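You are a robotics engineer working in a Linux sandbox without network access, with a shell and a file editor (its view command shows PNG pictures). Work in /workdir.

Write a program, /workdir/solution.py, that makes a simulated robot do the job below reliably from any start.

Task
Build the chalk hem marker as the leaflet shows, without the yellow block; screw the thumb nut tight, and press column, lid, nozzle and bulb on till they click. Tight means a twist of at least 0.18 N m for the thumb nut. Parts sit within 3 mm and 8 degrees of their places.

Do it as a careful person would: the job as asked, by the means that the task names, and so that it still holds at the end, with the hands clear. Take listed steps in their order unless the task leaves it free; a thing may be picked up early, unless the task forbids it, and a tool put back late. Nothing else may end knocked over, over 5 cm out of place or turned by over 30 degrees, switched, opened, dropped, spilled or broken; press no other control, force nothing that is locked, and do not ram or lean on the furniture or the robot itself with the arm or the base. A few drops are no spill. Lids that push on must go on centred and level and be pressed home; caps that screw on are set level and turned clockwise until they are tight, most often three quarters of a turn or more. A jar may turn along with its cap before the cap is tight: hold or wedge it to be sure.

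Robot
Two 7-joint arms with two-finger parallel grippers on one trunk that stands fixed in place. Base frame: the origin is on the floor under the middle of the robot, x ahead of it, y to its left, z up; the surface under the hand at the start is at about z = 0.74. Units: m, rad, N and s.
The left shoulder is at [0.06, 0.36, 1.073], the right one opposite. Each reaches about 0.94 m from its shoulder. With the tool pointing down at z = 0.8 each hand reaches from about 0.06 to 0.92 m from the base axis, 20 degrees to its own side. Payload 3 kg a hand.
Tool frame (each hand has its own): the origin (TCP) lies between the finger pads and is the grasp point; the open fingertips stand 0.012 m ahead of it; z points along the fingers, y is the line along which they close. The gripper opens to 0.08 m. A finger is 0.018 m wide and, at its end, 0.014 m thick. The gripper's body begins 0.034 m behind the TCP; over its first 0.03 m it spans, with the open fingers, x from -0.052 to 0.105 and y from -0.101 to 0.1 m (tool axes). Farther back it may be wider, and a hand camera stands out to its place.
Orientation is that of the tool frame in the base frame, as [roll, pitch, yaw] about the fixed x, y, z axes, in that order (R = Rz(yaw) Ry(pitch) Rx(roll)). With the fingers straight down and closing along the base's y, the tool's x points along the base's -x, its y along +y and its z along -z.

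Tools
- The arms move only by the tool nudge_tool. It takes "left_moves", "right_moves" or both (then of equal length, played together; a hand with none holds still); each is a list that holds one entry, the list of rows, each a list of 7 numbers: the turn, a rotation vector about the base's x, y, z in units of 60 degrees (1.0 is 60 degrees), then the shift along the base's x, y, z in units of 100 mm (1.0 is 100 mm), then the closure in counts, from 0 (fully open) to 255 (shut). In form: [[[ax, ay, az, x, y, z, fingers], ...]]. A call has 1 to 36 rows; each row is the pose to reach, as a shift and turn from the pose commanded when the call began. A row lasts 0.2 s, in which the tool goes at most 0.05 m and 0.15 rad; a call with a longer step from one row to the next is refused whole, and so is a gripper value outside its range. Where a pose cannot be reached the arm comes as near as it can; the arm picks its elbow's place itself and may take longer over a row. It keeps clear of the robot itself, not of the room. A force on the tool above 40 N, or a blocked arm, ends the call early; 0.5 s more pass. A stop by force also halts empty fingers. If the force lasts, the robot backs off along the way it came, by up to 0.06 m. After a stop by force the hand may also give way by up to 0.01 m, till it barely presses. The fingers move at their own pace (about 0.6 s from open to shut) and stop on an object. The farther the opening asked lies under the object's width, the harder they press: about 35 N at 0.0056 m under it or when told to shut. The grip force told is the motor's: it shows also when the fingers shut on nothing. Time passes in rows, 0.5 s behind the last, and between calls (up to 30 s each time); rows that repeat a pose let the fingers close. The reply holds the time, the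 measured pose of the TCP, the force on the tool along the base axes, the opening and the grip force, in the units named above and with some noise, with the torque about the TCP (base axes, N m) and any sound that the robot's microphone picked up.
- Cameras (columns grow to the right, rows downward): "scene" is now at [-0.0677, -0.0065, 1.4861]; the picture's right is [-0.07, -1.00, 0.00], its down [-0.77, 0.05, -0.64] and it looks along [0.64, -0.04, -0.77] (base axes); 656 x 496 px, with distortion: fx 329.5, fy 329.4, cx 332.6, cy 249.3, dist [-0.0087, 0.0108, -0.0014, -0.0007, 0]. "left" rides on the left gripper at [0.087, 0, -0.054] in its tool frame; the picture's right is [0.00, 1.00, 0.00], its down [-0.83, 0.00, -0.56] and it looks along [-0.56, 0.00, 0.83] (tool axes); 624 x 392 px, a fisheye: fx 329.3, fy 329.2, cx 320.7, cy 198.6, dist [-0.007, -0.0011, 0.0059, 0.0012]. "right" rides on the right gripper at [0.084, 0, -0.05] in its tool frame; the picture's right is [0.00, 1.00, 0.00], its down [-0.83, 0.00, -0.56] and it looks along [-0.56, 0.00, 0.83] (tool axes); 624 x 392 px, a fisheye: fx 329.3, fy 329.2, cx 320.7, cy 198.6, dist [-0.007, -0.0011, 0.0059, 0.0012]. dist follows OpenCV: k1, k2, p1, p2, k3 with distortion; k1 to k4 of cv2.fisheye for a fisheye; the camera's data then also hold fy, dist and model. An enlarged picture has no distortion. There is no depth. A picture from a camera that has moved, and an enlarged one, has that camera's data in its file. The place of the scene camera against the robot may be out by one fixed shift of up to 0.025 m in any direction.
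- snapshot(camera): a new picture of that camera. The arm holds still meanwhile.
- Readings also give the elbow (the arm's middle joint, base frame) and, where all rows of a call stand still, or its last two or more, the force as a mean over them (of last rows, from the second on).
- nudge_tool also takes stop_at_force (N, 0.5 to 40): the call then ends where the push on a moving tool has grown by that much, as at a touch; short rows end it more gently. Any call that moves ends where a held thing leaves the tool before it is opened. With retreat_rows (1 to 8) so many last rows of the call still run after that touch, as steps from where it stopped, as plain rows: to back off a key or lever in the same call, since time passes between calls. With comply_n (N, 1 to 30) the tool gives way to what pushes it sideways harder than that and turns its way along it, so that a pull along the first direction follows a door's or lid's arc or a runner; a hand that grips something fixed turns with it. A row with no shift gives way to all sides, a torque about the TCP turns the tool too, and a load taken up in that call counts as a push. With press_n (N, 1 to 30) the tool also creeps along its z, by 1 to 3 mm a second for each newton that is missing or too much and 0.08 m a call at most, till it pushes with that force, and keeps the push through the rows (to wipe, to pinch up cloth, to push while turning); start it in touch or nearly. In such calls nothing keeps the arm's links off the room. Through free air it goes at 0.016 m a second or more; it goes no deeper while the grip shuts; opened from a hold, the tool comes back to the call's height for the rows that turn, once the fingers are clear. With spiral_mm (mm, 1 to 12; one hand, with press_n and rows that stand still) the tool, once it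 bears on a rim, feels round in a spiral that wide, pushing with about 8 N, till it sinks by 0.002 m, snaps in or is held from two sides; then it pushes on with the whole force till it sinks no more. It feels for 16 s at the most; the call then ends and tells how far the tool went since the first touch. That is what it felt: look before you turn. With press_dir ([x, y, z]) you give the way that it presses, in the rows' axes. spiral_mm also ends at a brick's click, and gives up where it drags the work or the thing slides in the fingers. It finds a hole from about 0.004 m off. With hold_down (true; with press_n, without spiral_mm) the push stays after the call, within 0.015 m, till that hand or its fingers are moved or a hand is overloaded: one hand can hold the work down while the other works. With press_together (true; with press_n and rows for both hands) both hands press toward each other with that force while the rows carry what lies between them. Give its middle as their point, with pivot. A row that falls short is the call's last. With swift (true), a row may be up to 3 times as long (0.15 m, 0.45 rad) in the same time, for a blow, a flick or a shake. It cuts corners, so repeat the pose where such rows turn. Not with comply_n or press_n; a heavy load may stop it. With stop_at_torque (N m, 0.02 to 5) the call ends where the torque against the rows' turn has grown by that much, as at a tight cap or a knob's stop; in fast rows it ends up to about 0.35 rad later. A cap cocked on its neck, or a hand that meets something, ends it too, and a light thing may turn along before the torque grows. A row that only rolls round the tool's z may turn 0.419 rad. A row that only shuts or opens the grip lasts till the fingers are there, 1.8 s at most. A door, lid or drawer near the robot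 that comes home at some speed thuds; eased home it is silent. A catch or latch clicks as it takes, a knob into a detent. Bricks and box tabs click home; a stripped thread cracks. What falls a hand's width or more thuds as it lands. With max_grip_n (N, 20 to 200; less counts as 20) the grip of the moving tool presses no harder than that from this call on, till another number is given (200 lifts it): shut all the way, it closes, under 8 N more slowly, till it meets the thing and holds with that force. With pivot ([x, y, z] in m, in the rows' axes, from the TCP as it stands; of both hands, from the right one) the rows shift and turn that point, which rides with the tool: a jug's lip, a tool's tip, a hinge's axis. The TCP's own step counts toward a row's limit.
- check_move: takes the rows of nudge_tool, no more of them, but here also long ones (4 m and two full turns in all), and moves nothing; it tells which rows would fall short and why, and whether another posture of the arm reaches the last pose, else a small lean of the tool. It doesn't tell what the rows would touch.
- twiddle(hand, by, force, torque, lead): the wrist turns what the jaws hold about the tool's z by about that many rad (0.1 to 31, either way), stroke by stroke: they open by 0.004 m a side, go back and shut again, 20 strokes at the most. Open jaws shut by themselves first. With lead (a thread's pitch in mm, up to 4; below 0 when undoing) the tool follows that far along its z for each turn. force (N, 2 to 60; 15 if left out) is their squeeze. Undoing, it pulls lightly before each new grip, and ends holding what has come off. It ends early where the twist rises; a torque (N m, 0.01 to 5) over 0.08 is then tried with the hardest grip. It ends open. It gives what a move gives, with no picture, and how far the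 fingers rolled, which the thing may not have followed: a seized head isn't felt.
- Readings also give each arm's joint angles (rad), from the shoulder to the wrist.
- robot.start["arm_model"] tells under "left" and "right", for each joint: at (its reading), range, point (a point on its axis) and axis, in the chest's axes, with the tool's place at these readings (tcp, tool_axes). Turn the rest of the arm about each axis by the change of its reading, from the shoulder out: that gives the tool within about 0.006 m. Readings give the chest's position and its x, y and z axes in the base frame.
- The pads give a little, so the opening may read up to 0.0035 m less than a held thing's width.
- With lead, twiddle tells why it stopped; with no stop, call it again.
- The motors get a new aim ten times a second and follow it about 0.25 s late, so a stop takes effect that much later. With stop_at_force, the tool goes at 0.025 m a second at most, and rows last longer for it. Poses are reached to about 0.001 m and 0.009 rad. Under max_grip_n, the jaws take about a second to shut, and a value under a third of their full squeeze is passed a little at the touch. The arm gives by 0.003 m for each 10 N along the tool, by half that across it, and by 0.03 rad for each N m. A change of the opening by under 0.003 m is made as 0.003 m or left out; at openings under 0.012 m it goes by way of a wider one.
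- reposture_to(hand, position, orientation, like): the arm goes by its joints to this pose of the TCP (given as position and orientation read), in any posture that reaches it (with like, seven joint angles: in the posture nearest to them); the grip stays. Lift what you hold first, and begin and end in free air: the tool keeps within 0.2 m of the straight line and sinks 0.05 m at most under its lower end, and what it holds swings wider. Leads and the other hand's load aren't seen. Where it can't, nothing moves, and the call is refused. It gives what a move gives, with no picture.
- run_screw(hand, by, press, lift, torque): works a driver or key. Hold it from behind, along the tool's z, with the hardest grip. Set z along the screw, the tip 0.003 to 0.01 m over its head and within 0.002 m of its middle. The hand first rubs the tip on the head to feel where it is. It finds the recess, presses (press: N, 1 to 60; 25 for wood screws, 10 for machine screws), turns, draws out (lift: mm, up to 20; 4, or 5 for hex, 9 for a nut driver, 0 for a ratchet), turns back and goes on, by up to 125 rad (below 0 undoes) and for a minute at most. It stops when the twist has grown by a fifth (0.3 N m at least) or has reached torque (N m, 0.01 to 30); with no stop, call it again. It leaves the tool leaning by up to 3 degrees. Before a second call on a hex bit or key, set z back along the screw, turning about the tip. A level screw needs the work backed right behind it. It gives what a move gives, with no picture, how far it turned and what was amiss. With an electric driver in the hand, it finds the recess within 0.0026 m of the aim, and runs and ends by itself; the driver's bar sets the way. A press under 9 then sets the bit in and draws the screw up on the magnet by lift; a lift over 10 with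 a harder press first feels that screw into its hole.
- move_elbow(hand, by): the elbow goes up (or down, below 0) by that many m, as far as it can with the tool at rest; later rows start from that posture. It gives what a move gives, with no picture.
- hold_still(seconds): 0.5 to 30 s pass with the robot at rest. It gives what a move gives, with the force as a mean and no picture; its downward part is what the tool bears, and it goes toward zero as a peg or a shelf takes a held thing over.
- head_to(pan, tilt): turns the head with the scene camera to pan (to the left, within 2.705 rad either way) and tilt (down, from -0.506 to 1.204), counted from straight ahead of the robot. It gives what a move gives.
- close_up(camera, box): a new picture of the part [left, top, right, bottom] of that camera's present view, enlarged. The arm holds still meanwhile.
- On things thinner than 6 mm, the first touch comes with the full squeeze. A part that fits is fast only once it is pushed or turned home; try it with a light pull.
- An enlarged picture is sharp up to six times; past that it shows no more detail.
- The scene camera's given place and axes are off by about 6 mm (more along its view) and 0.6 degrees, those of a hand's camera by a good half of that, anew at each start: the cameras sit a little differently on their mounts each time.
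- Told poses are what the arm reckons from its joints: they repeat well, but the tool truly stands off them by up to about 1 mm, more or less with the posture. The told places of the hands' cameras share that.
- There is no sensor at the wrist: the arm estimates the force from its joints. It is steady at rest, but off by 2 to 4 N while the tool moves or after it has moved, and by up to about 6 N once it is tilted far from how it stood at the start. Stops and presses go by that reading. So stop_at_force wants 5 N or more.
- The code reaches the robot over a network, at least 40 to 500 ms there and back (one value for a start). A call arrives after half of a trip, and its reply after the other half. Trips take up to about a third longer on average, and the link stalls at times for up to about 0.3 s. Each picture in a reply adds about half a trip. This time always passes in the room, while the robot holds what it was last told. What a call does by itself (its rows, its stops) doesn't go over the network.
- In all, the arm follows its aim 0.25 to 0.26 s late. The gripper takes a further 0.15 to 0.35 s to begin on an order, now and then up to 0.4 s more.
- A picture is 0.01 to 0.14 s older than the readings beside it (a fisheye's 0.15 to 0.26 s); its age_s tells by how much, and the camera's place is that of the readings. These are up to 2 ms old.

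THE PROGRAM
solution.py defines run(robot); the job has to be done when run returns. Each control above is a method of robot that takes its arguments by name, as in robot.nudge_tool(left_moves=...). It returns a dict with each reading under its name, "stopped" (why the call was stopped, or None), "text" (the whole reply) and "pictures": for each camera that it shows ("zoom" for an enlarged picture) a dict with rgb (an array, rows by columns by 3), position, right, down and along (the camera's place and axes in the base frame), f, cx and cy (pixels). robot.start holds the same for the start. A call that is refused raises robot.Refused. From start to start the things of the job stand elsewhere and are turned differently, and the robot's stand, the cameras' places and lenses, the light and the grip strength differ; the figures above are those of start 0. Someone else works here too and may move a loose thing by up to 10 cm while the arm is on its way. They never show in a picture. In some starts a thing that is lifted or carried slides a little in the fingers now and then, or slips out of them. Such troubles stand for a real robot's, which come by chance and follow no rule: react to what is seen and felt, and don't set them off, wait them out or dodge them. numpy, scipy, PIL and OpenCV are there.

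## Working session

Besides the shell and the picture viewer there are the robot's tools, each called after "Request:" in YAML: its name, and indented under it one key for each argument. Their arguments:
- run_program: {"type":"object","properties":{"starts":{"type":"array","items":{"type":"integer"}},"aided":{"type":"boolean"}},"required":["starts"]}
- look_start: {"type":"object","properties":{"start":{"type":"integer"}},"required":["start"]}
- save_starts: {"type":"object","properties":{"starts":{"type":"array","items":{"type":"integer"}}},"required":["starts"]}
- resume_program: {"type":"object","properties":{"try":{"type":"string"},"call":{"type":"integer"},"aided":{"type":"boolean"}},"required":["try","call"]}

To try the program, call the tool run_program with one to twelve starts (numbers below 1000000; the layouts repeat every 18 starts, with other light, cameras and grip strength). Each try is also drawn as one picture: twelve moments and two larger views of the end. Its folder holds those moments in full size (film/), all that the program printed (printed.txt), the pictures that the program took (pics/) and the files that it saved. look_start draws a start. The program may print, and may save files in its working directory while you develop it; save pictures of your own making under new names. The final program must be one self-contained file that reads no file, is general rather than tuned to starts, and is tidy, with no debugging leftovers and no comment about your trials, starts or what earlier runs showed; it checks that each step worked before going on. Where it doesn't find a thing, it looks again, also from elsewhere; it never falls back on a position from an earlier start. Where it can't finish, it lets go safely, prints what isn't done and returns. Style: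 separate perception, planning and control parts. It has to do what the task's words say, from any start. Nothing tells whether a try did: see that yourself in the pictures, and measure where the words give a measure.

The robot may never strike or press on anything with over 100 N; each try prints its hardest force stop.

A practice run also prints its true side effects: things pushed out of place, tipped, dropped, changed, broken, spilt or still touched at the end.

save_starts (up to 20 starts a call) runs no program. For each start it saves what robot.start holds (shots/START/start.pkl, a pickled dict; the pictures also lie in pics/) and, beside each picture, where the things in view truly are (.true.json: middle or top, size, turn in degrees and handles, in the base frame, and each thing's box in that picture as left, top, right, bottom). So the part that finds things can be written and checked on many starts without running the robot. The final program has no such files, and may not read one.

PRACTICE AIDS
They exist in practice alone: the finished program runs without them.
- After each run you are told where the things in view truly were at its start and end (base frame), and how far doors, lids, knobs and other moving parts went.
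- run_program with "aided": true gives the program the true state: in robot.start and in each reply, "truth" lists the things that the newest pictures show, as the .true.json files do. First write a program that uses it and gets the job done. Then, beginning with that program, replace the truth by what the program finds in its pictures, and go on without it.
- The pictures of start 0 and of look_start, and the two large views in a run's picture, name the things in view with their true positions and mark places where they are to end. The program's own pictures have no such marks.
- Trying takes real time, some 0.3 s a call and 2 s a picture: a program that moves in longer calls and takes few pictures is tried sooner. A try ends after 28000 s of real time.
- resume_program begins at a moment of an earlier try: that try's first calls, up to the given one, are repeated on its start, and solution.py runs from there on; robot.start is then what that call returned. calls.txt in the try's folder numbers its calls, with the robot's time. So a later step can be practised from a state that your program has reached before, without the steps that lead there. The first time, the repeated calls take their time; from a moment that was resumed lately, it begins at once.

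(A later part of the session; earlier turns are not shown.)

```bash
cd /workdir; cat src/50_arm.py src/55_route.py
```

```text
# =============================================================================
# Planning: reach and clearance
# =============================================================================

class ArmModel:
    """Forward and inverse kinematics of one arm, for many poses at once."""

    REST = np.array([0.15, 0.1, 0.0, 2.0, 0.0, 1.1, 0.0])
    LOW = np.array([-1.9, -1.5, -1.4, 0.62, -1.9, 0.12])       # the postures that plans keep to
    HIGH = np.array([1.9, 1.55, 1.4, 2.95, 1.9, 2.9])

    def __init__(self, told, chest):
        self.zero = np.array(told["at"])
        self.roll_range = np.array(told["range"][6])
        self.points = np.array(told["point"]) + chest
        self.axes = unit(np.array(told["axis"]))
        self.tool = frame(np.array(told["tcp"]) + chest, np.array(told["tool_axes"]).T)
        self.roll_sign = np.sign(self.axes[6] @ self.tool[:3, 2])
        self.shoulder = self.points[0]
        self.solved = {}

    def forward(self, joints):
        """Tool poses, and the points and axes of the joints, for rows of joint angles."""
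        count = len(joints)
        rotation, shift = np.tile(np.eye(3), (count, 1, 1)), np.zeros((count, 3))
        points, axes = np.zeros((2, count, 7, 3))
        for k, (point, axis) in enumerate(zip(self.points, self.axes)):
            points[:, k], axes[:, k] = rotation @ point + shift, rotation @ axis
            angle = (joints[:, k] - self.zero[k])[:, None, None]
            cross = np.cross(np.eye(3), axis)
            rotation = rotation @ (np.eye(3) + np.sin(angle) * cross + (1 - np.cos(angle)) * cross @ cross)
            shift = points[:, k] - rotation @ point
        poses = np.tile(np.eye(4), (count, 1, 1))
        poses[:, :3, :3], poses[:, :3, 3] = rotation, shift
        return poses @ self.tool, points, axes

    def solve(self, poses, seed=None, rounds=30):
        """Joint angles for tool poses, and how comfortably each is reached (below 0: not at all)."""
        poses = np.asarray(poses).reshape(-1, 4, 4)
        joints = np.tile(self.REST if seed is None else seed, (len(poses), 1))
        for k in range(rounds):
            reached, points, axes = self.forward(joints)
            error = np.c_[poses[:, :3, 3] - reached[:, :3, 3], 0.3 * np.cross(reached[:, :3, 2], poses[:, :3, 2])]
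            jacobian = np.concatenate([np.cross(axes, reached[:, None, :3, 3] - points), 0.3 * axes], 2)[:, :6]
            jacobian[..., 3:] -= reached[:, None, :3, 2] * np.sum(jacobian[..., 3:] * reached[:, None, :3, 2], 2,
                                                                  keepdims=True)
            ease = (self.REST - joints)[:, :6] * [0.1, 0, 0.25, 0, 0.1, 0.05] * (k < rounds - 6)
            rest = error - np.einsum("njk,nj->nk", jacobian, ease)
            gram = jacobian.transpose(0, 2, 1) @ jacobian + 3e-4 * np.eye(6)
            step = ease + (jacobian @ np.linalg.solve(gram, rest[..., None]))[..., 0]
            step *= np.minimum(1, 0.4 / np.maximum(np.abs(step).max(1, keepdims=True), 1e-9))
            joints[:, :6] = np.clip(joints[:, :6] + step, self.LOW - 0.1, self.HIGH + 0.1)
        reached = self.forward(joints)[0]
        local = reached[:, :3, :3].transpose(0, 2, 1) @ poses[:, :3, :3]
        roll = joints[:, 6] + self.roll_sign * np.arctan2(local[:, 1, 0], local[:, 0, 0])
        middle = self.roll_range.mean()
        joints[:, 6] = (roll - middle + np.pi) % (2 * np.pi) + middle - np.pi
        margins = np.c_[joints[:, :6] - self.LOW, self.HIGH - joints[:, :6],
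                        np.ptp(self.roll_range) / 2 - 0.25 - np.abs(joints[:, 6] - middle)]
        missed = (np.linalg.norm(reached[:, :3, 3] - poses[:, :3, 3], axis=1) > 1 * MM) | (local[:, 2, 2] < 0.9999)
        return joints, np.where(missed, -1.0, margins.min(1))

    @staticmethod
    def cells(poses):
        """Keys that are equal for tool poses so close that one posture stands for all."""
        return np.c_[poses[:, :3, 3] / 0.015, poses[:, :3, 2] * 30, poses[:, :3, 0] * 30].round()

    def posture(self, pose):
        """Like solve, for one pose and only roughly."""
        key = tuple(self.cells(pose[None])[0])
        if key not in self.solved:
            self.solved[key] = [result[0] for result in self.solve(pose)]
        return self.solved[key]

    def limb_balls(self, joints):
        """Centres of the balls (LIMB_RADIUS) that hold the forearm and the wrist."""
        points = self.forward(joints.reshape(-1, 7))[1]
        shares = np.array([0, 0.2, 0.4, 0.6])[:, None]
        forearm = points[:, None, 5] + shares * (points[:, None, 3] - points[:, None, 5])
        return forearm.reshape(*joints.shape[:-1], 4, 3)


LIMB_RADIUS = 0.085
OPEN = 0.08     # the widest opening of the fingers


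CAMERA_TURN = turn(-34 * DEG * Y)
HAND_BODY = np.array([[(-20, -102, -60), (20, 102, -34)],         # palm
                      [(-30, -102, -112), (30, 102, -60)],
                      [(-52, -18, -78), (-20, 18, -39)],          # box beside the palm
                      [(20, -8, -104), (56, 8, -78)],             # camera stalk
                      [(56, -8, -90), (86, 8, -62)],
                      [(-46, -90, -150), (46, 90, -100)],         # flange and wrist
                      [(-55, -55, -290), (55, 55, -150)]]) * MM
CAMERA_BOX = np.array([[(-13, -15, -28), (13, 15, 0)]]) * MM      # along the camera's axes, from its lens
CAMERA_PLACE = frame((0.085, 0, -0.052), CAMERA_TURN)


def finger_boxes(gap):
    """The fingers as boxes in the tool frame (lowest and highest corners); the first two are the tips."""
    half = gap / 2 / MM
    finger = np.array([[(-9, half, -7), (9, half + 14.5, 12)],
                       [(-10, half + 7, -16), (10, half + 22, -7)],
                       [(-10.5, half + 12, -34), (10.5, half + 26.5, -16)]])
    mirrored = finger.copy()
    mirrored[:, :, 1] = -finger[:, ::-1, 1]
    return np.stack([finger, mirrored], 1).reshape(-1, 2, 3) * MM


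def box_distances(boxes, points):
    """For each box, its distance to the nearest of the points (0 if one is inside)."""
    if not len(points):
        return np.full(len(boxes), 1.0)
    boxes, points = boxes.astype(np.float32), points.astype(np.float32)
    outside = np.maximum(np.maximum(boxes[:, None, 0] - points, points - boxes[:, None, 1]), 0)
    return np.sqrt(np.einsum("bpk,bpk->bp", outside, outside).min(1))


def box_corners(boxes):
    picks = np.array(list(itertools.product((0, 1), repeat=3)))
    return boxes[:, picks, np.arange(3)]


class Obstacles:
    """The surfaces that a hand must keep clear of."""

    def __init__(self, world, without=(), extra=()):
        self.world = world
        bodies = world.bodies(without) + list(extra)
        clouds = [carry(pose, shape.points) for shape, pose in bodies] + [carry(world.board, BOARD_RIM)]
        self.points = np.concatenate(clouds)
        self.tree = cKDTree(self.points)

    def _distances(self, boxes, pose, points):
        corners = carry(pose, box_corners(boxes))
        above = (corners[..., 2] - self.world.floor(corners)).min(1)
        local = carry(inverse(pose), points)
        near = np.all((local > boxes[:, 0].min(0) - 0.04) & (local < boxes[:, 1].max(0) + 0.04), 1)
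        return np.minimum(np.minimum(above, 0.04), box_distances(boxes, local[near]))

    def room(self, tool, gap, cargo=None):
        """Clearances, up to 4 cm: of the fingers, of the rest of the hand, and of a (shape, hold) cargo."""
        points = self.points[np.linalg.norm(self.points - carry(tool, (0, 0, -0.06)), axis=1) < 0.3]
        fingers = self._distances(finger_boxes(gap), tool, points).min()
        body = min(self._distances(HAND_BODY, tool, points).min(),
                   self._distances(CAMERA_BOX, tool @ CAMERA_PLACE, points).min())
        if cargo is None:
            return fingers, body, 0.04
        shape, hold = cargo
        box = np.array([[shape.corners.min(0), shape.corners.max(0)]])
        return fingers, body, self._distances(box, tool @ hold, points).min()

    def limb_room(self, model, joints):
        """Clearance of the forearm, for each row of joint angles."""
        balls = model.limb_balls(joints)
        nearest = self.tree.query(balls, distance_upper_bound=0.2)[0]
        return np.minimum(nearest, balls[..., 2] - self.world.floor(balls)).min(-1) - LIMB_RADIUS


# =============================================================================
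# Planning: routes and viewpoints
# =============================================================================

DOWN = np.diag([-1.0, 1.0, -1.0])     # the tool pointing down, its camera toward the robot
ROW_SHIFT, ROW_TURN = 0.045, 0.14     # the longest steps of a row


def between(start, goal, shares, roll=None):
    """Poses on the straight way from start to goal; roll is the turn about the tool's z on the way."""
    lean = turn_vector(swing(start[:3, 2], goal[:3, 2]))
    if roll is None:
        roll = short_roll(start, goal)
    return [frame(start[:3, 3] + s * (goal[:3, 3] - start[:3, 3]), turn(s * lean) @ start[:3, :3] @ turn(s * roll * Z))
            for s in shares]


def short_roll(start, goal):
    rest = (swing(start[:3, 2], goal[:3, 2]) @ start[:3, :3]).T @ goal[:3, :3]
    return np.arctan2(rest[1, 0], rest[0, 0])


def straight(start, goal, step=ROW_SHIFT, roll=None):
    """Rows from start to goal; long ways begin and end at half speed."""
    roll = short_roll(start, goal) if roll is None else roll
    angle = np.hypot(angle_between(start[:3, 2], goal[:3, 2]), roll)
    rows = int(np.ceil(max(np.linalg.norm(goal[:3, 3] - start[:3, 3]) / step, angle / ROW_TURN, 1e-6)))
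    shares = np.arange(1, rows + 1) / rows
    if rows > 1 and step > 0.02:
        shares = np.r_[shares - 0.5 / rows, 1.0]
    return between(start, goal, shares, roll)


def plan_route(model, joints, start, goal, obstacles, gap, cargo=None):
    """Rows that take the tool up, across and down to the goal clear of everything, or None."""
    bearings = [np.arctan2(*(pose[:2, 3] - model.shoulder[:2])[::-1]) for pose in (start, goal)]
    wanted = model.roll_sign * (model.solve(goal)[0][0, 6] - joints[6]) - (bearings[1] - bearings[0])
    roll = short_roll(start, goal)
    roll += 2 * np.pi * np.round((wanted - roll) / (2 * np.pi))
    inward = np.r_[model.shoulder[:2] + (0.42, 0), 0]
    ends = min(min(obstacles.room(pose, gap, cargo)) for pose in (start, goal))
    travel = np.linalg.norm((goal - start)[:2, 3]) + 0.1 * (abs(roll) + angle_between(start[:3, 2], goal[:3, 2]))
    margin = min(0.025, max(0.8 * ends, 0.3 * travel))

    def clear(poses, least):
        return all(min(obstacles.room(pose, gap, cargo)) >= least for pose in poses)

    for rise, detour in itertools.product((0, 0.02, 0.04, 0.07, 0.1, 0.13, 0.17, 0.21, 0.26), (0, 0.4)):
        height = min(start[2, 3], goal[2, 3]) + rise
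        first, last = (shifted(pose, max(height - pose[2, 3], 0) * Z) for pose in (start, goal))
        across = straight(first, last, roll=roll)
        if detour:
            bow = detour * (inward - (first[:3, 3] + last[:3, 3]) / 2) * (1, 1, 0)
            shares = np.linspace(0, 1, len(across) + int(np.pi * np.linalg.norm(bow) / ROW_SHIFT) + 2)[1:]
            across = [shifted(pose, np.sin(np.pi * s) * bow) for s, pose in zip(shares, between(first, last, shares, roll))]
        up = straight(start, first) if height > start[2, 3] else []
        down = straight(last, goal, 0.03) if height > goal[2, 3] else []
        if clear([first, last] + across, margin) and clear(up + down, min(0.7 * ends, 4 * MM)):
            solved, comfort = model.solve(up + across + down)
            if comfort.min() > -0.1 and obstacles.limb_room(model, solved).min() > -0.01:
                return up + across + down
    return None


def plan_view(model, mount, tool, target, distance, obstacles, bodies, gap, avoid=(), slant=34 * DEG, margin=0.025):
    """A tool pose from which the hand's camera sees the target, or None.

    The view is about slant off the vertical, and comes from another side than the directions to avoid.
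    """
    poses, costs = [], []
    for yaw, pitch, stretch in itertools.product(np.arange(0, 360, 20) * DEG, np.array([-25, -12, 0, 12, 25]) * DEG,
                                                 (1.0, 1.3, 1.7)):
        rotation = turn(yaw * Z) @ turn(pitch * Y) @ DOWN
        along = rotation @ mount[:3, 2]
        pose = frame(target - distance * stretch * along - rotation @ mount[:3, 3], rotation)
        crowding = sum(ramp(angle_between(along, other), 50 * DEG, 0) for other in avoid)
        way = np.linalg.norm(pose[:3, 3] - tool[:3, 3]) + 0.1 * abs(short_roll(tool, pose))
        poses.append(pose)
        costs.append(way + 0.5 * abs(angle_between(along, -Z) - slant) + 0.6 * (stretch - 1) + 1.5 * crowding)
    joints, comfort = model.solve(poses)
    for k in np.argsort(np.array(costs) + 0.8 * ramp(comfort, 0.6, 0.1)):
        if comfort[k] < 0.1 or min(obstacles.room(poses[k], gap)) < margin or obstacles.limb_room(model, joints[k]) < 0:
            continue
        if not hidden(carry(poses[k], mount[:3, 3]), target[None], bodies)[0]:
            return poses[k]
    return None
```

```bash
cd /workdir; cat src/60_grasp.py
```

```text
# =============================================================================
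# Planning: grips and transfers
# =============================================================================


BACK_OFF = 0.055                            # a part is looked at from this far behind its grasp
HOVER = 0.016                               # and held this far over its guide while that is looked at
RELEASE = 7 * MM                            # the fingers open by this much to let go
GOOD_ENOUGH, STOP_OVER = 3.0, 1.0           # costs: of a transfer that needs no better, and of setting a part down
CROSSING = 0.24                             # how far a hand goes over to the other hand's side


@dataclass
class Grip:
    tool: np.ndarray        # the tool's pose in the part's frame
    width: float
    cost: float


@dataclass
class Transfer:
    """One pick and one put: the tool's pose at the part, and the part's pose where it is let go."""
    hand: str
    grip: Grip
    pick: np.ndarray
    opening: float
    goal: np.ndarray
    final: bool
    cost: float


LEANS = sorted({sign * lean for lean in (0, 12, 22, 33, 45, 56, 68, 80, 90, 112, 135, 158) for sign in (1, -1)} | {180})


@functools.lru_cache(None)
def grips_of(name):
    """The ways to hold a part: pinches, leans about the closing axis, and places of the pads."""
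    step, shape, grips = STEP_OF[name], SHAPES[name], []
    for pinch, side, lean in itertools.product(step.pinches, (0, 180) if step.symmetry == 1 else (0,), LEANS):
        middle, half = (pinch.high + pinch.low) / 2, (pinch.high - pinch.low) / 2
        faces = frame(middle * MM * Z, turn((side + pinch.spin) * DEG * Z) @ turn(pinch.tip * DEG * X))
        patch = np.array([(x, 0, z) for x in np.linspace(-1, 1, 9) * pinch.breadth for z in np.arange(0.25 - half, half, 0.5)])
        rotation = turn(lean * DEG * Y) @ DOWN
        backs = (0, 3, 6, 9) if lean and pinch.breadth else (0, 3, 6) if lean else (0,)
        for depth, back in itertools.product(np.arange(-4, min(2 * half + 4, 20), 2 if half < 12 else 3), backs):
            tool = frame((half - depth) * MM * Z - (PAD_MIDDLE + back * MM) * rotation[:, 2], rotation)
            on_pad = np.abs(carry(inverse(tool), patch * MM) - PAD_MIDDLE * Z).max(1) < PAD_HALF - 0.5 * MM
            contact = on_pad.mean() * 2 * half * max(pinch.breadth * MM / PAD_HALF, 1)
            points = carry(inverse(faces @ tool), shape.points)
            if (contact < 4.5 or box_distances(finger_boxes((pinch.width + 3) * MM), points).min() == 0
                    or box_distances(HAND_BODY, points).min() < 4 * MM):
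                continue
            cost = 1.2 * ramp(contact, 12, 4) ** 2 + 0.006 * abs(lean) + 0.03 * back + 0.01 * depth + 1.0 * bool(pinch.tip)
            grips.append(Grip(faces @ tool, pinch.width * MM, cost))
    return grips


def posture_costs(model, tools, world, widths):
    """A first, cheap rating of many tool poses for one arm; infinite where they are out of the question."""
    slant = np.arccos(np.clip(-tools[:, 2, 2], -1, 1))
    side = np.sign(model.shoulder[1])
    costs = np.where((slant < 62 * DEG) & (side * tools[:, 1, 3] > -CROSSING), 0.8 * slant ** 2, np.inf)
    index = np.flatnonzero(np.isfinite(costs))
    if not len(index):
        return costs
    tips = np.repeat(box_corners(finger_boxes(0)[:2]).reshape(1, -1, 3), len(index), 0)
    tips[:, :, 1] += np.repeat([1, -1], 8) * widths[index, None] / 2
    body = np.r_[box_corners(HAND_BODY).reshape(-1, 3), carry(CAMERA_PLACE, box_corners(CAMERA_BOX)[0])]
    for corners, margin in ((tips, 1.2 * MM), (body[None], 5 * MM)):
        corners = corners @ tools[index, :3, :3].transpose(0, 2, 1) + tools[index, None, :3, 3]
        costs[index[(corners[..., 2] - world.floor(corners)).min(1) < margin]] = np.inf
    index = np.flatnonzero(np.isfinite(costs))
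    _, first, group = np.unique(model.cells(tools[index]), axis=0, return_index=True, return_inverse=True)
    if len(first):
        comfort = model.solve(tools[index[first]])[1][group.ravel()]
        costs[index] += np.where(comfort < 0, np.inf, 1.0 * ramp(comfort, 0.35, 0) ** 2)
    return costs + 1.0 * ramp(side * tools[:, 1, 3], -0.05, -CROSSING)


class End:
    """One end of a transfer: for each arm and grip, the best of the alike poses of the part there."""

    def __init__(self, models, world, name, parts, check):
        """parts[g] holds the part's poses to choose from for grip g; check rates a tool pose in full."""
        self.models, self.check, self.grips = models, check, grips_of(name)
        self.parts = parts
        self.tools = parts @ np.array([grip.tool for grip in self.grips])[:, None]
        widths = np.repeat([grip.width for grip in self.grips], parts.shape[1])
        self.bounds = {hand: posture_costs(model, self.tools.reshape(-1, 4, 4), world, widths).reshape(parts.shape[:2])
                       for hand, model in models.items()}

    def best(self, hand, g, limit):
        """(cost, tool, part, opening) of the best choice that costs less than the limit, or None."""
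        found = None
        for k in np.argsort(self.bounds[hand][g]):
            bound = self.bounds[hand][g, k]
            if not bound < limit:
                break
            cost, opening = self.check(self.models[hand], self.tools[g, k], self.grips[g])
            if bound + cost < limit:
                limit, found = bound + cost, (bound + cost, self.tools[g, k], self.parts[g, k], opening)
        return found


def way_cost(model, obstacles, tools, opening, finger_margin=1.2 * MM):
    """The cost of how near the hand comes to things at these poses; infinite if too near or out of reach."""
    fingers = body = 0.04
    for tool in tools:
        fingers, body = np.minimum((fingers, body), obstacles.room(tool, opening)[:2])
        if fingers < finger_margin or body < 1.5 * MM:
            return np.inf
    joints, comfort = map(np.array, zip(model.posture(tools[0]), model.posture(tools[-1])))
    if comfort.min() < 0 or obstacles.limb_room(model, joints).min() < 0:
        return np.inf
    return 0.5 * ramp(fingers, 4 * MM, 1 * MM) + 0.7 * ramp(body, 20 * MM, 2 * MM) ** 2


def backed(tool, distance):
    return shifted(tool, -distance * tool[:3, 2])


def pick_cost(obstacles, model, tool, grip):
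    """The cost of going in to a grasp, and the widest opening for which there is room."""
    for penalty, spare in ((0, 16 * MM), (0.25, 10 * MM), (0.8, 6 * MM)):
        cost = way_cost(model, obstacles, [backed(tool, d) for d in (0, 0.015, 0.035, BACK_OFF)], grip.width + spare)
        if np.isfinite(cost):
            return cost + penalty, grip.width + spare
    return np.inf, None


def pick_end(models, world, name, pose):
    check = functools.partial(pick_cost, Obstacles(world, [name]))
    parts = pose @ spins(STEP_OF[name].symmetry)
    return End(models, world, name, np.repeat(parts[None], len(grips_of(name)), 0), check)


def seat_end(models, world, name):
    step, obstacles = STEP_OF[name], Obstacles(world, [name])
    seat = seat_of(step, world)
    up, mouth = seat[:3, 2], carry(seat, step.entry * MM * Z)
    screens = world.bodies([name, step.on])

    def check(model, tool, grip):
        if step.fixing == "screws" and angle_between(tool[:3, 2], -up) > 2 * DEG:
            return np.inf, None
        lifts = np.linspace(0, (step.entry - step.drop) * MM + HOVER, 4)
        spare = 20 * MM if step.fixing == "screws" else RELEASE
        cost = way_cost(model, obstacles, [shifted(tool, lift * up) for lift in lifts], grip.width + spare, 0.8 * MM)
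        if np.isfinite(cost):
            eye = carry(shifted(tool, lifts[-1] * up), CAMERA_PLACE[:3, 3])
            cost += 1.0 * hidden(eye, mouth[None], screens)[0]
        return cost, grip.width + spare

    parts = shifted(seat, step.drop * MM * up) @ spins(step.symmetry)
    return End(models, world, name, np.repeat(parts[None], len(grips_of(name)), 0), check)


def table_end(models, world, name, rests, leeway):
    """Setting a part down at one of the resting poses, or up to leeway off them about the closing axis."""
    shape, obstacles = SHAPES[name], Obstacles(world, [name])
    offs = sorted({0, leeway, -leeway}, key=abs)

    @functools.lru_cache(None)
    def choices(axis):
        poses = [turned(rest, turn(off * rest[:3, :3] @ axis), carry(rest, shape.middle)) for off in offs for rest in rests]
        return [world.rested(shape, pose) for pose in poses]

    def check(model, tool, grip):
        opening = min(grip.width + 2 * RELEASE, OPEN)
        return way_cost(model, obstacles, [tool, backed(tool, 0.025), backed(tool, BACK_OFF)], opening), opening

    parts = np.array([choices(tuple(grip.tool[:3, 1].round(3))) for grip in grips_of(name)])
    end = End(models, world, name, parts, check)
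    end.bounds = {hand: bounds + 0.8 * np.repeat(offs, len(rests)).astype(bool) for hand, bounds in end.bounds.items()}
    return end


def least_cost(pick, put):
    """What a transfer between two ends costs at the least."""
    own = np.array([grip.cost for grip in pick.grips])
    return min((own + pick.bounds[hand].min(1) + put.bounds[hand].min(1)).min() for hand in pick.bounds)


def join(pick, put, final, favoured=None, limit=8.0):
    """The cheapest transfer between two ends that costs less than the limit, or None."""
    options = [(grip.cost + 0.15 * (hand != favoured) + pick.bounds[hand][g].min() + put.bounds[hand][g].min(), hand, g)
               for hand in pick.bounds for g, grip in enumerate(pick.grips)]
    best = None
    for bound, hand, g in sorted(options):
        if not bound < limit - 0.1:
            break
        own = pick.grips[g].cost + 0.15 * (hand != favoured)
        there = put.best(hand, g, limit - own - pick.bounds[hand][g].min())
        here = there and pick.best(hand, g, limit - own - there[0])
        if here:
            limit = own + here[0] + there[0]
            best = Transfer(hand, pick.grips[g], here[1], here[3], there[2], final, limit)
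    return best


def free_spots(world, name, count=4):
    """Places on the board with room for a hand all round, the best first."""
    grid = np.array([(x, y, 0) for x in np.arange(-0.12, 0.121, 0.02) for y in np.arange(-0.34, 0.341, 0.02)])
    spots = carry(world.board, grid)
    points = np.concatenate([carry(pose, shape.points[::5]) for shape, pose in world.bodies([name])])
    height = points[:, 2] - world.board[2, 3]
    room = np.minimum(cKDTree(points[:, :2]).query(spots[:, :2])[0] - SHAPES[name].radius,
                      cKDTree(points[height > 0.045, :2]).query(spots[:, :2])[0] - 0.08 if height.max() > 0.045 else 1)
    worth = np.minimum(room, 0.07) - 0.1 * np.abs(spots[:, 0] - 0.5) - 0.1 * np.maximum(np.abs(spots[:, 1]) - 0.17, 0)
    worth -= 0.03 * np.linalg.norm(spots - world.middle(name), axis=1)
    chosen = []
    for k in np.argsort(-worth):
        if room[k] > 0.012 and all(np.linalg.norm(spots[k] - other) > 0.09 for other in chosen):
            chosen.append(spots[k])
    return chosen[:count]


def adapted(transfer, model, world, name):
    """The same transfer for the part's corrected pose, or None if it no longer suits."""
    was = transfer.pick @ inverse(transfer.grip.tool)
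    pose = nearest_spin(world.poses[name], SYMMETRY[name], was)
    if angle_between(pose[:3, 2], was[:3, 2]) > 15 * DEG:
        return None
    obstacles = Obstacles(world, [name])
    for rise in (0, 1 * MM, 2 * MM):
        pick = shifted(pose @ transfer.grip.tool, rise * Z)
        cost, opening = pick_cost(obstacles, model, pick, transfer.grip)
        if np.isfinite(cost):
            return replace(transfer, pick=pick, opening=opening, grip=replace(transfer.grip, tool=inverse(pose) @ pick))
    return None


def rests_at(world, name, spot, rotation, count=12):
    """Poses in which a part rests at a spot, in so many steps of yaw."""
    shape = SHAPES[name]
    rest = world.rested(shape, frame(spot - rotation @ shape.middle, rotation))
    return [turned(rest, spin[:3, :3], spot) for spin in spins(count)]


def plan_transfer(models, world, name, favoured=None):
    """The next transfer of a part: to its seat, else to stand it up on the board, else to lay it down afresh."""
    step, pose = STEP_OF[name], world.poses[name]
    pick, seat = pick_end(models, world, name, pose), seat_end(models, world, name)
    best = join(pick, seat, True, favoured)
    if best and best.cost < GOOD_ENOUGH:
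        return best
    least, spots, stands = best.cost if best else np.inf, free_spots(world, name), []
    for spot in spots if name != "bulb" else []:
        stands.append(table_end(models, world, name, rests_at(world, name, spot, np.eye(3)), step.righting * DEG))
        first = join(pick, stands[-1], False, favoured)
        if first:
            upright = world.rested(SHAPES[name], level(first.goal))
            second = join(pick_end(models, world, name, upright), seat, True, first.hand)
            if second and first.cost + second.cost + STOP_OVER < least:
                best, least = first, first.cost + second.cost + STOP_OVER
        if least < 2 * GOOD_ENOUGH and best is first:
            break
    if best and least < 3 * GOOD_ENOUGH:
        return best
    lying = max(attitudes(name), key=lambda rotation: rotation[2] @ pose[2, :3])
    onward = [seat] + stands[:1]
    for spot in spots:
        rests = rests_at(world, name, spot, lying, 8)
        picks = [pick_end(models, world, name, rest) for rest in rests]
        for k in np.argsort([min(least_cost(again, end) for end in onward) for again in picks]):
            second = next(filter(None, (join(picks[k], end, True, limit=5.0) for end in onward)), None)
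            first = second and join(pick, table_end(models, world, name, list(rests[k] @ spins(step.symmetry)), 15 * DEG),
                                    False, favoured)
            if first:
                return first
    return best
```

```bash
cd /workdir; cat src/70_control.py src/80_look.py
```

```text
# =============================================================================
# Control
# =============================================================================

CALL_ROWS, CALL_TURN = 36, 2.6      # the most that one call takes
SETTLE = 4                          # rows of rest before a picture


class Trouble(Exception):
    """A step did not go as planned; the message says how."""


def camera_pose(picture):
    axes = np.array([picture["right"], picture["down"], picture["along"]], float).T
    return frame(picture["position"], Rotation.from_matrix(axes).as_matrix())


class Link:
    """The robot, with its latest readings."""

    def __init__(self, robot):
        self.robot, self.readings = robot, robot.start

    def call(self, name, **arguments):
        try:
            reply = getattr(self.robot, name)(**arguments)
        except self.robot.Refused as refusal:
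            raise Trouble(f"{name} was refused: {refusal}") from refusal
        if "left_position" in reply:
            self.readings = reply
        return reply


class Camera:
    """Takes enlarged pictures; told is its nominal mount, and mount the calibrated one."""

    def __init__(self, link, name, told):
        self.link, self.name = link, name
        self.lens = link.robot.start["pictures"][name]
        self.told = self.mount = told
        self.grey = np.full(3, 128.0)

    def pixels(self, local):
        """Where points in the camera's frame fall in its whole picture, near enough to aim by."""
        off_axis = np.linalg.norm(local[:, :2], axis=1, keepdims=True)
        angle = np.arctan2(off_axis, local[:, 2:])
        radius = angle if self.lens.get("model") == "fisheye" else np.tan(np.minimum(angle, 1.4))
        return self.lens["f"] * radius * local[:, :2] / np.maximum(off_axis, 1e-9) + (self.lens["cx"], self.lens["cy"])

    def picture(self, carrier, points, border=8):
        """A View that shows the points; carrier is the pose of what the camera rides on."""
        size = np.array(self.lens["rgb"].shape[1::-1])
        pixels = np.clip(self.pixels(carry(inverse(carrier @ self.mount), points)), 0, size)
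        half = np.maximum(np.ptp(pixels, axis=0) / 2 + border, size.max() / 13)
        middle = np.clip((pixels.min(0) + pixels.max(0)) / 2, 20, size - 20)
        box = np.r_[np.maximum(middle - half, 0), np.minimum(middle + half, size)]
        picture = self.link.call("close_up", camera=self.name, box=[int(round(v)) for v in box])["pictures"]["zoom"]
        return View(picture, camera_pose(picture) @ inverse(self.told), self.mount, self.grey)


class Arm:
    """One arm with its hand and the hand's camera."""

    def __init__(self, link, hand):
        self.link, self.hand = link, hand
        start = link.robot.start
        self.model = ArmModel(start["arm_model"][hand], np.array(start["chest position"]))
        self.camera = Camera(link, hand, inverse(self.tool) @ camera_pose(start["pictures"][hand]))
        self.aim = self.tool        # the pose last commanded
        self.opening = self.gap     # the opening last commanded
        self.cargo = None           # the shape of what it holds, and that part's pose in the tool's frame
        self.parking = frame((0.36, np.sign(self.model.shoulder[1]) * 0.48, 1.08), DOWN)

    def reading(self, name):
        return self.link.readings[f"{self.hand}_{name}"]

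    @property
    def tool(self):
        return frame(self.reading("position"), Rotation.from_euler("xyz", self.reading("orientation")).as_matrix())

    @property
    def gap(self):
        return self.reading("finger_gap")

    @property
    def joints(self):
        return np.array(self.reading("joint angles"))

    @property
    def parked(self):
        return np.linalg.norm((self.tool - self.parking)[:3, 3]) < 0.03

    def rows(self, poses):
        closure = int(round(255 * (1 - np.clip(self.opening / OPEN, 0, 1))))
        return [[*(turn_vector(pose[:3, :3] @ self.aim[:3, :3].T) / (60 * DEG)).round(5).tolist(),
                 *((pose[:3, 3] - self.aim[:3, 3]) / 0.1).round(5).tolist(), closure] for pose in poses]

    def follow(self, poses, settle=0, **options):
        """Runs through the poses, then rests for settle rows; gives the last reply."""
        poses = list(poses) + [poses[-1]] * settle
        while poses:
            turns = [np.linalg.norm(turn_vector(pose[:3, :3] @ self.aim[:3, :3].T)) for pose in poses[:CALL_ROWS]]
            count = next((k for k, angle in enumerate(turns) if angle > CALL_TURN), len(turns))
            batch, poses = poses[:count], poses[count:]
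            reply = self.link.call("nudge_tool", **{f"{self.hand}_moves": [self.rows(batch)]}, **options)
            self.aim = batch[-1]
            if reply["stopped"] or "press_n" in options or not self.near(self.aim):
                self.aim = self.tool
                break
        return reply

    def near(self, pose, shift=0.012, angle=0.07):
        tool = self.tool
        return (np.linalg.norm(tool[:3, 3] - pose[:3, 3]) < shift
                and np.linalg.norm(turn_vector(tool[:3, :3] @ pose[:3, :3].T)) < angle)

    def creep(self, goal, force, step=4 * MM):
        """Goes slowly toward a pose; tells whether it met something on the way."""
        return bool(self.follow(straight(self.aim, goal, step), 1, stop_at_force=force)["stopped"])

    def trim(self, pose):
        """Goes to a pose close by, and takes out what the arm falls short of it."""
        self.follow(straight(self.aim, pose, 0.01), SETTLE)
        for _ in range(3):
            error = (pose - self.tool)[:3, 3]
            if np.linalg.norm(error[:2]) < 0.2 * MM:
                break
            self.follow([shifted(self.aim, 0.8 * error * (1, 1, 0))], SETTLE)

    def set_fingers(self, opening, **options):
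        self.opening = opening
        return self.follow([self.aim], settle=1, **options)

    def picture(self, points, border=8):
        view = self.camera.picture(self.tool, points, border)
        view.hand_bodies = hand_bodies(view.tool, self.gap)
        return view


class Rig:
    """Both arms, moved one at a time and clear of all that is known of the table."""

    def __init__(self, robot):
        self.link = Link(robot)
        self.arms = {hand: Arm(self.link, hand) for hand in HANDS}
        self.models = {hand: arm.model for hand, arm in self.arms.items()}
        self.scene = Camera(self.link, "scene", camera_pose(robot.start["pictures"]["scene"]))
        self.world = World(frame((0.6, 0, BOARD_TOP)))

    def go(self, arm, goal):
        """Takes a hand to a pose and lets it come to rest there; the other hand is parked first."""
        self.park(but=arm)
        self.travel(arm, goal, SETTLE)

    def park(self, but=None):
        for arm in self.arms.values():
            if arm is not but and not arm.parked:
                self.travel(arm, arm.parking, 1)

    def travel(self, arm, goal, settle):
        for _ in range(3):
            obstacles = Obstacles(self.world)
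            rows = plan_route(arm.model, arm.joints, arm.aim, goal, obstacles, arm.gap, arm.cargo)
            if rows is None:
                break
            if arm.follow(rows, settle)["stopped"]:
                raise Trouble(f"the {arm.hand} hand was stopped on its way")
            if arm.near(goal, 3 * MM, 0.02):
                return
        raise Trouble(f"the {arm.hand} hand finds no way to where it is needed")


# =============================================================================
# Looking: cameras taken to where they see what is wanted
# =============================================================================

def box_points(middle, half):
    return middle + np.array(list(itertools.product((-1, 1), repeat=3))) * half


def levelled(board):
    return frame((*board[:2, 3], BOARD_TOP), turn(heading(board) * Z))


class Lookout:
    """Keeps the world up to date."""

    def __init__(self, rig):
        self.rig, self.world = rig, rig.world

    def overview(self):
        """A sharp view of the whole table from the scene camera."""
        self.rig.park()
        regions = [box_points((0.125, 0, 0), (0.375, 0.5, 0)) + np.repeat([0, 0.28], 4)[:, None] * Z]
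        regions += [box_points((x, y, 0), (0.15, 0.17, 0)) for x in (-0.12, 0.12) for y in (0.33, 0, -0.33)]
        view = mosaic([self.rig.scene.picture(np.eye(4), carry(self.world.board, region), 2) for region in regions])
        view.grey = self.rig.scene.grey = board_grey(view, self.world)
        return view

    def survey(self):
        """Finds the board, the leaflet and the parts, and brings the three cameras to agree."""
        world, scene = self.world, self.rig.scene
        self.rig.park()
        rough = find_board(scene.picture(np.eye(4), box_points((0.62, 0, BOARD_TOP), (0.32, 0.62, 0)))).pose
        world.move(levelled(rough) @ inverse(world.board))
        view = self.overview()
        board = find_board(view).pose
        world.move(levelled(board) @ inverse(world.board))
        scene.mount = view.mount = world.board @ inverse(board) @ scene.mount
        world.poses["leaflet"] = find_leaflet(view, world)[0]
        find_parts(view, world, list(SYMMETRY), world.board[:3, 3])
        if "base" not in world.poses:
            raise Trouble("the base is not in sight")
        self.register()

    def register(self):
        """Calibrates the hands' cameras, and moves the world to where they see the base and the board."""
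        world, views = self.world, []
        for arm in self.rig.arms.values():
            self.view_from(arm, world.middle("base"), 0.27, ["base"], [view.camera[:3, 2] for view in views])
            wide = arm.picture(carry(world.board, box_points((0, 0, 0), (0.17, 0.41, 0))))
            arm.camera.grey = wide.grey = board_grey(wide, world)
            self.calibrate(arm)
            wide.mount = arm.camera.mount
            close = arm.picture(box_points(world.middle("base"), (0.11, 0.11, 0.01)))
            views += [wide, close]
        found = locate("base", close, world)
        if not found:
            raise Trouble("the hands do not see the base")
        slack = [3 * MM] * 3 + [0.1 * DEG, 0.1 * DEG, 2 * DEG]
        base = fit_pose(SHAPES["base"], frame(found.pose[:3, 3], turn(heading(found.pose) * Z)),
                        views[1::2], slack, world.screens(["base"])).pose
        motion = frame(base[:3, 3] - world.poses["base"][:3, 3])
        motion[2, 3] = base[2, 3] - world.board[2, 3]
        board = fit_pose(BOARD, motion @ world.board, [without_lines(view, 5) for view in views[::2]],
                         [1 * MM] * 3 + [0.1 * DEG, 0.1 * DEG, 1 * DEG], world.bodies(), 6 * MM, pivot=carry(inverse(world.board), base[:3, 3])).pose
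        motion = turned(motion, turn((heading(board) - heading(world.board)) * Z), base[:3, 3])
        world.move(motion)
        world.poses["base"] = base
        self.rig.scene.mount = motion @ self.rig.scene.mount

    def calibrate(self, arm):
        views = [arm.picture(carry(arm.tool, box_points((0, y, 0.002), (0.012, 0.012, 0.012))), 14) for y in (-0.045, 0.045)]
        for view in views:
            view.tool, view.hand_bodies = np.eye(4), []
        fit = calibrate_mount(views)
        print(f"{arm.hand} camera: support {fit.support:.2f}", ((inverse(arm.camera.told) @ fit.pose)[:3, 3] / MM).round(1))
        arm.camera.mount = fit.pose

    def inspect(self, arm, name):
        """Looks at a loose part and its neighbours from where the hand is; tells whether the part is there."""
        world, middle = self.world, self.world.middle(name)
        view = arm.picture(box_points(middle, np.array([1, 1, 0.4]) * (SHAPES[name].radius + 0.02)), 0)
        sighting = locate(name, view, world)
        NOTE("inspect", name, sighting and (round(sighting.score, 2), ((sighting.middle - middle) / MM).round(1), round(angle_between(sighting.pose[:3, 2], Z) / DEG, 1)))
        if sighting:
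            world.poses[name] = sighting.pose
            DRAW(view, world.bodies(), f"{name} {sighting.score:.2f}")
        return bool(sighting)

    def sight_seat(self, arm, step):
        """Measures a held part, and what takes it, in one picture."""
        world, shape = self.world, SHAPES[step.name]
        seat = seat_of(step, world)
        lower_end = shape.corners[np.linalg.norm(shape.corners[:, :2], axis=1) < 0.03]
        mouth = carry(seat, lower_end * (1, 1, 0) + step.entry * MM * Z)
        view = arm.picture(np.r_[carry(arm.tool @ arm.cargo[1], lower_end), mouth, mouth - 0.025 * Z], 14)
        held = fit_held(step.name, arm.cargo[1], view, world.screens())
        NOTE("held", step.name, round(held.support, 2), DELTA(arm.cargo[1], held.pose))
        if held.support < SIGHTED:
            raise Trouble(f"the {step.name} does not show between the fingers")
        arm.cargo = shape, held.pose
        for name in ("lid", "nozzle") if step.name == "pipe" else (step.on,):
            guide = fit_built(name, world.poses[name], [view], world.screens([name]) + [(shape, view.tool @ held.pose)])
            NOTE("guide", name, round(guide.support, 2), guide.count, DELTA(world.poses[name], guide.pose))
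            if guide.support < SIGHTED:
                raise Trouble(f"the {name} is not where it was")
            world.correct(name, guide.pose)
        DRAW(view, world.bodies() + [(shape, view.tool @ held.pose)], f"{step.name} {held.support:.2f} {guide.support:.2f}")

    def check_seat(self, arm, step):
        """How far a part that was let go lies off its seat, as (distance, angle); the world takes its pose."""
        world, shape = self.world, SHAPES[step.name]
        seat = nearest_spin(seat_of(step, world), step.symmetry, world.poses[step.name])
        view = arm.picture(carry(seat, shape.corners), 25)
        slack = [1 * MM, 1 * MM, 3 * MM, 3 * DEG, 3 * DEG, 3 * DEG]
        fit = fit_pose(shape, seat, [view], slack, world.screens([step.name]), 2.5 * MM)
        NOTE("seated", step.name, round(fit.support, 2), fit.count, DELTA(seat, fit.pose))
        world.poses[step.name] = fit.pose
        DRAW(view, world.bodies(), f"{step.name} seated {fit.support:.2f}")
        return fit

    def view_from(self, arm, target, distance, subjects, avoid=(), slant=34 * DEG):
        """Takes a hand to where its camera sees a target on the subjects."""
        pose = plan_view(arm.model, arm.camera.mount, arm.tool, target, distance, Obstacles(self.world),
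                         self.world.bodies(subjects), arm.gap, avoid, slant)
        if pose is None:
            raise Trouble(f"the {arm.hand} hand has no view of the {subjects[0]}")
        self.rig.go(arm, pose)
```

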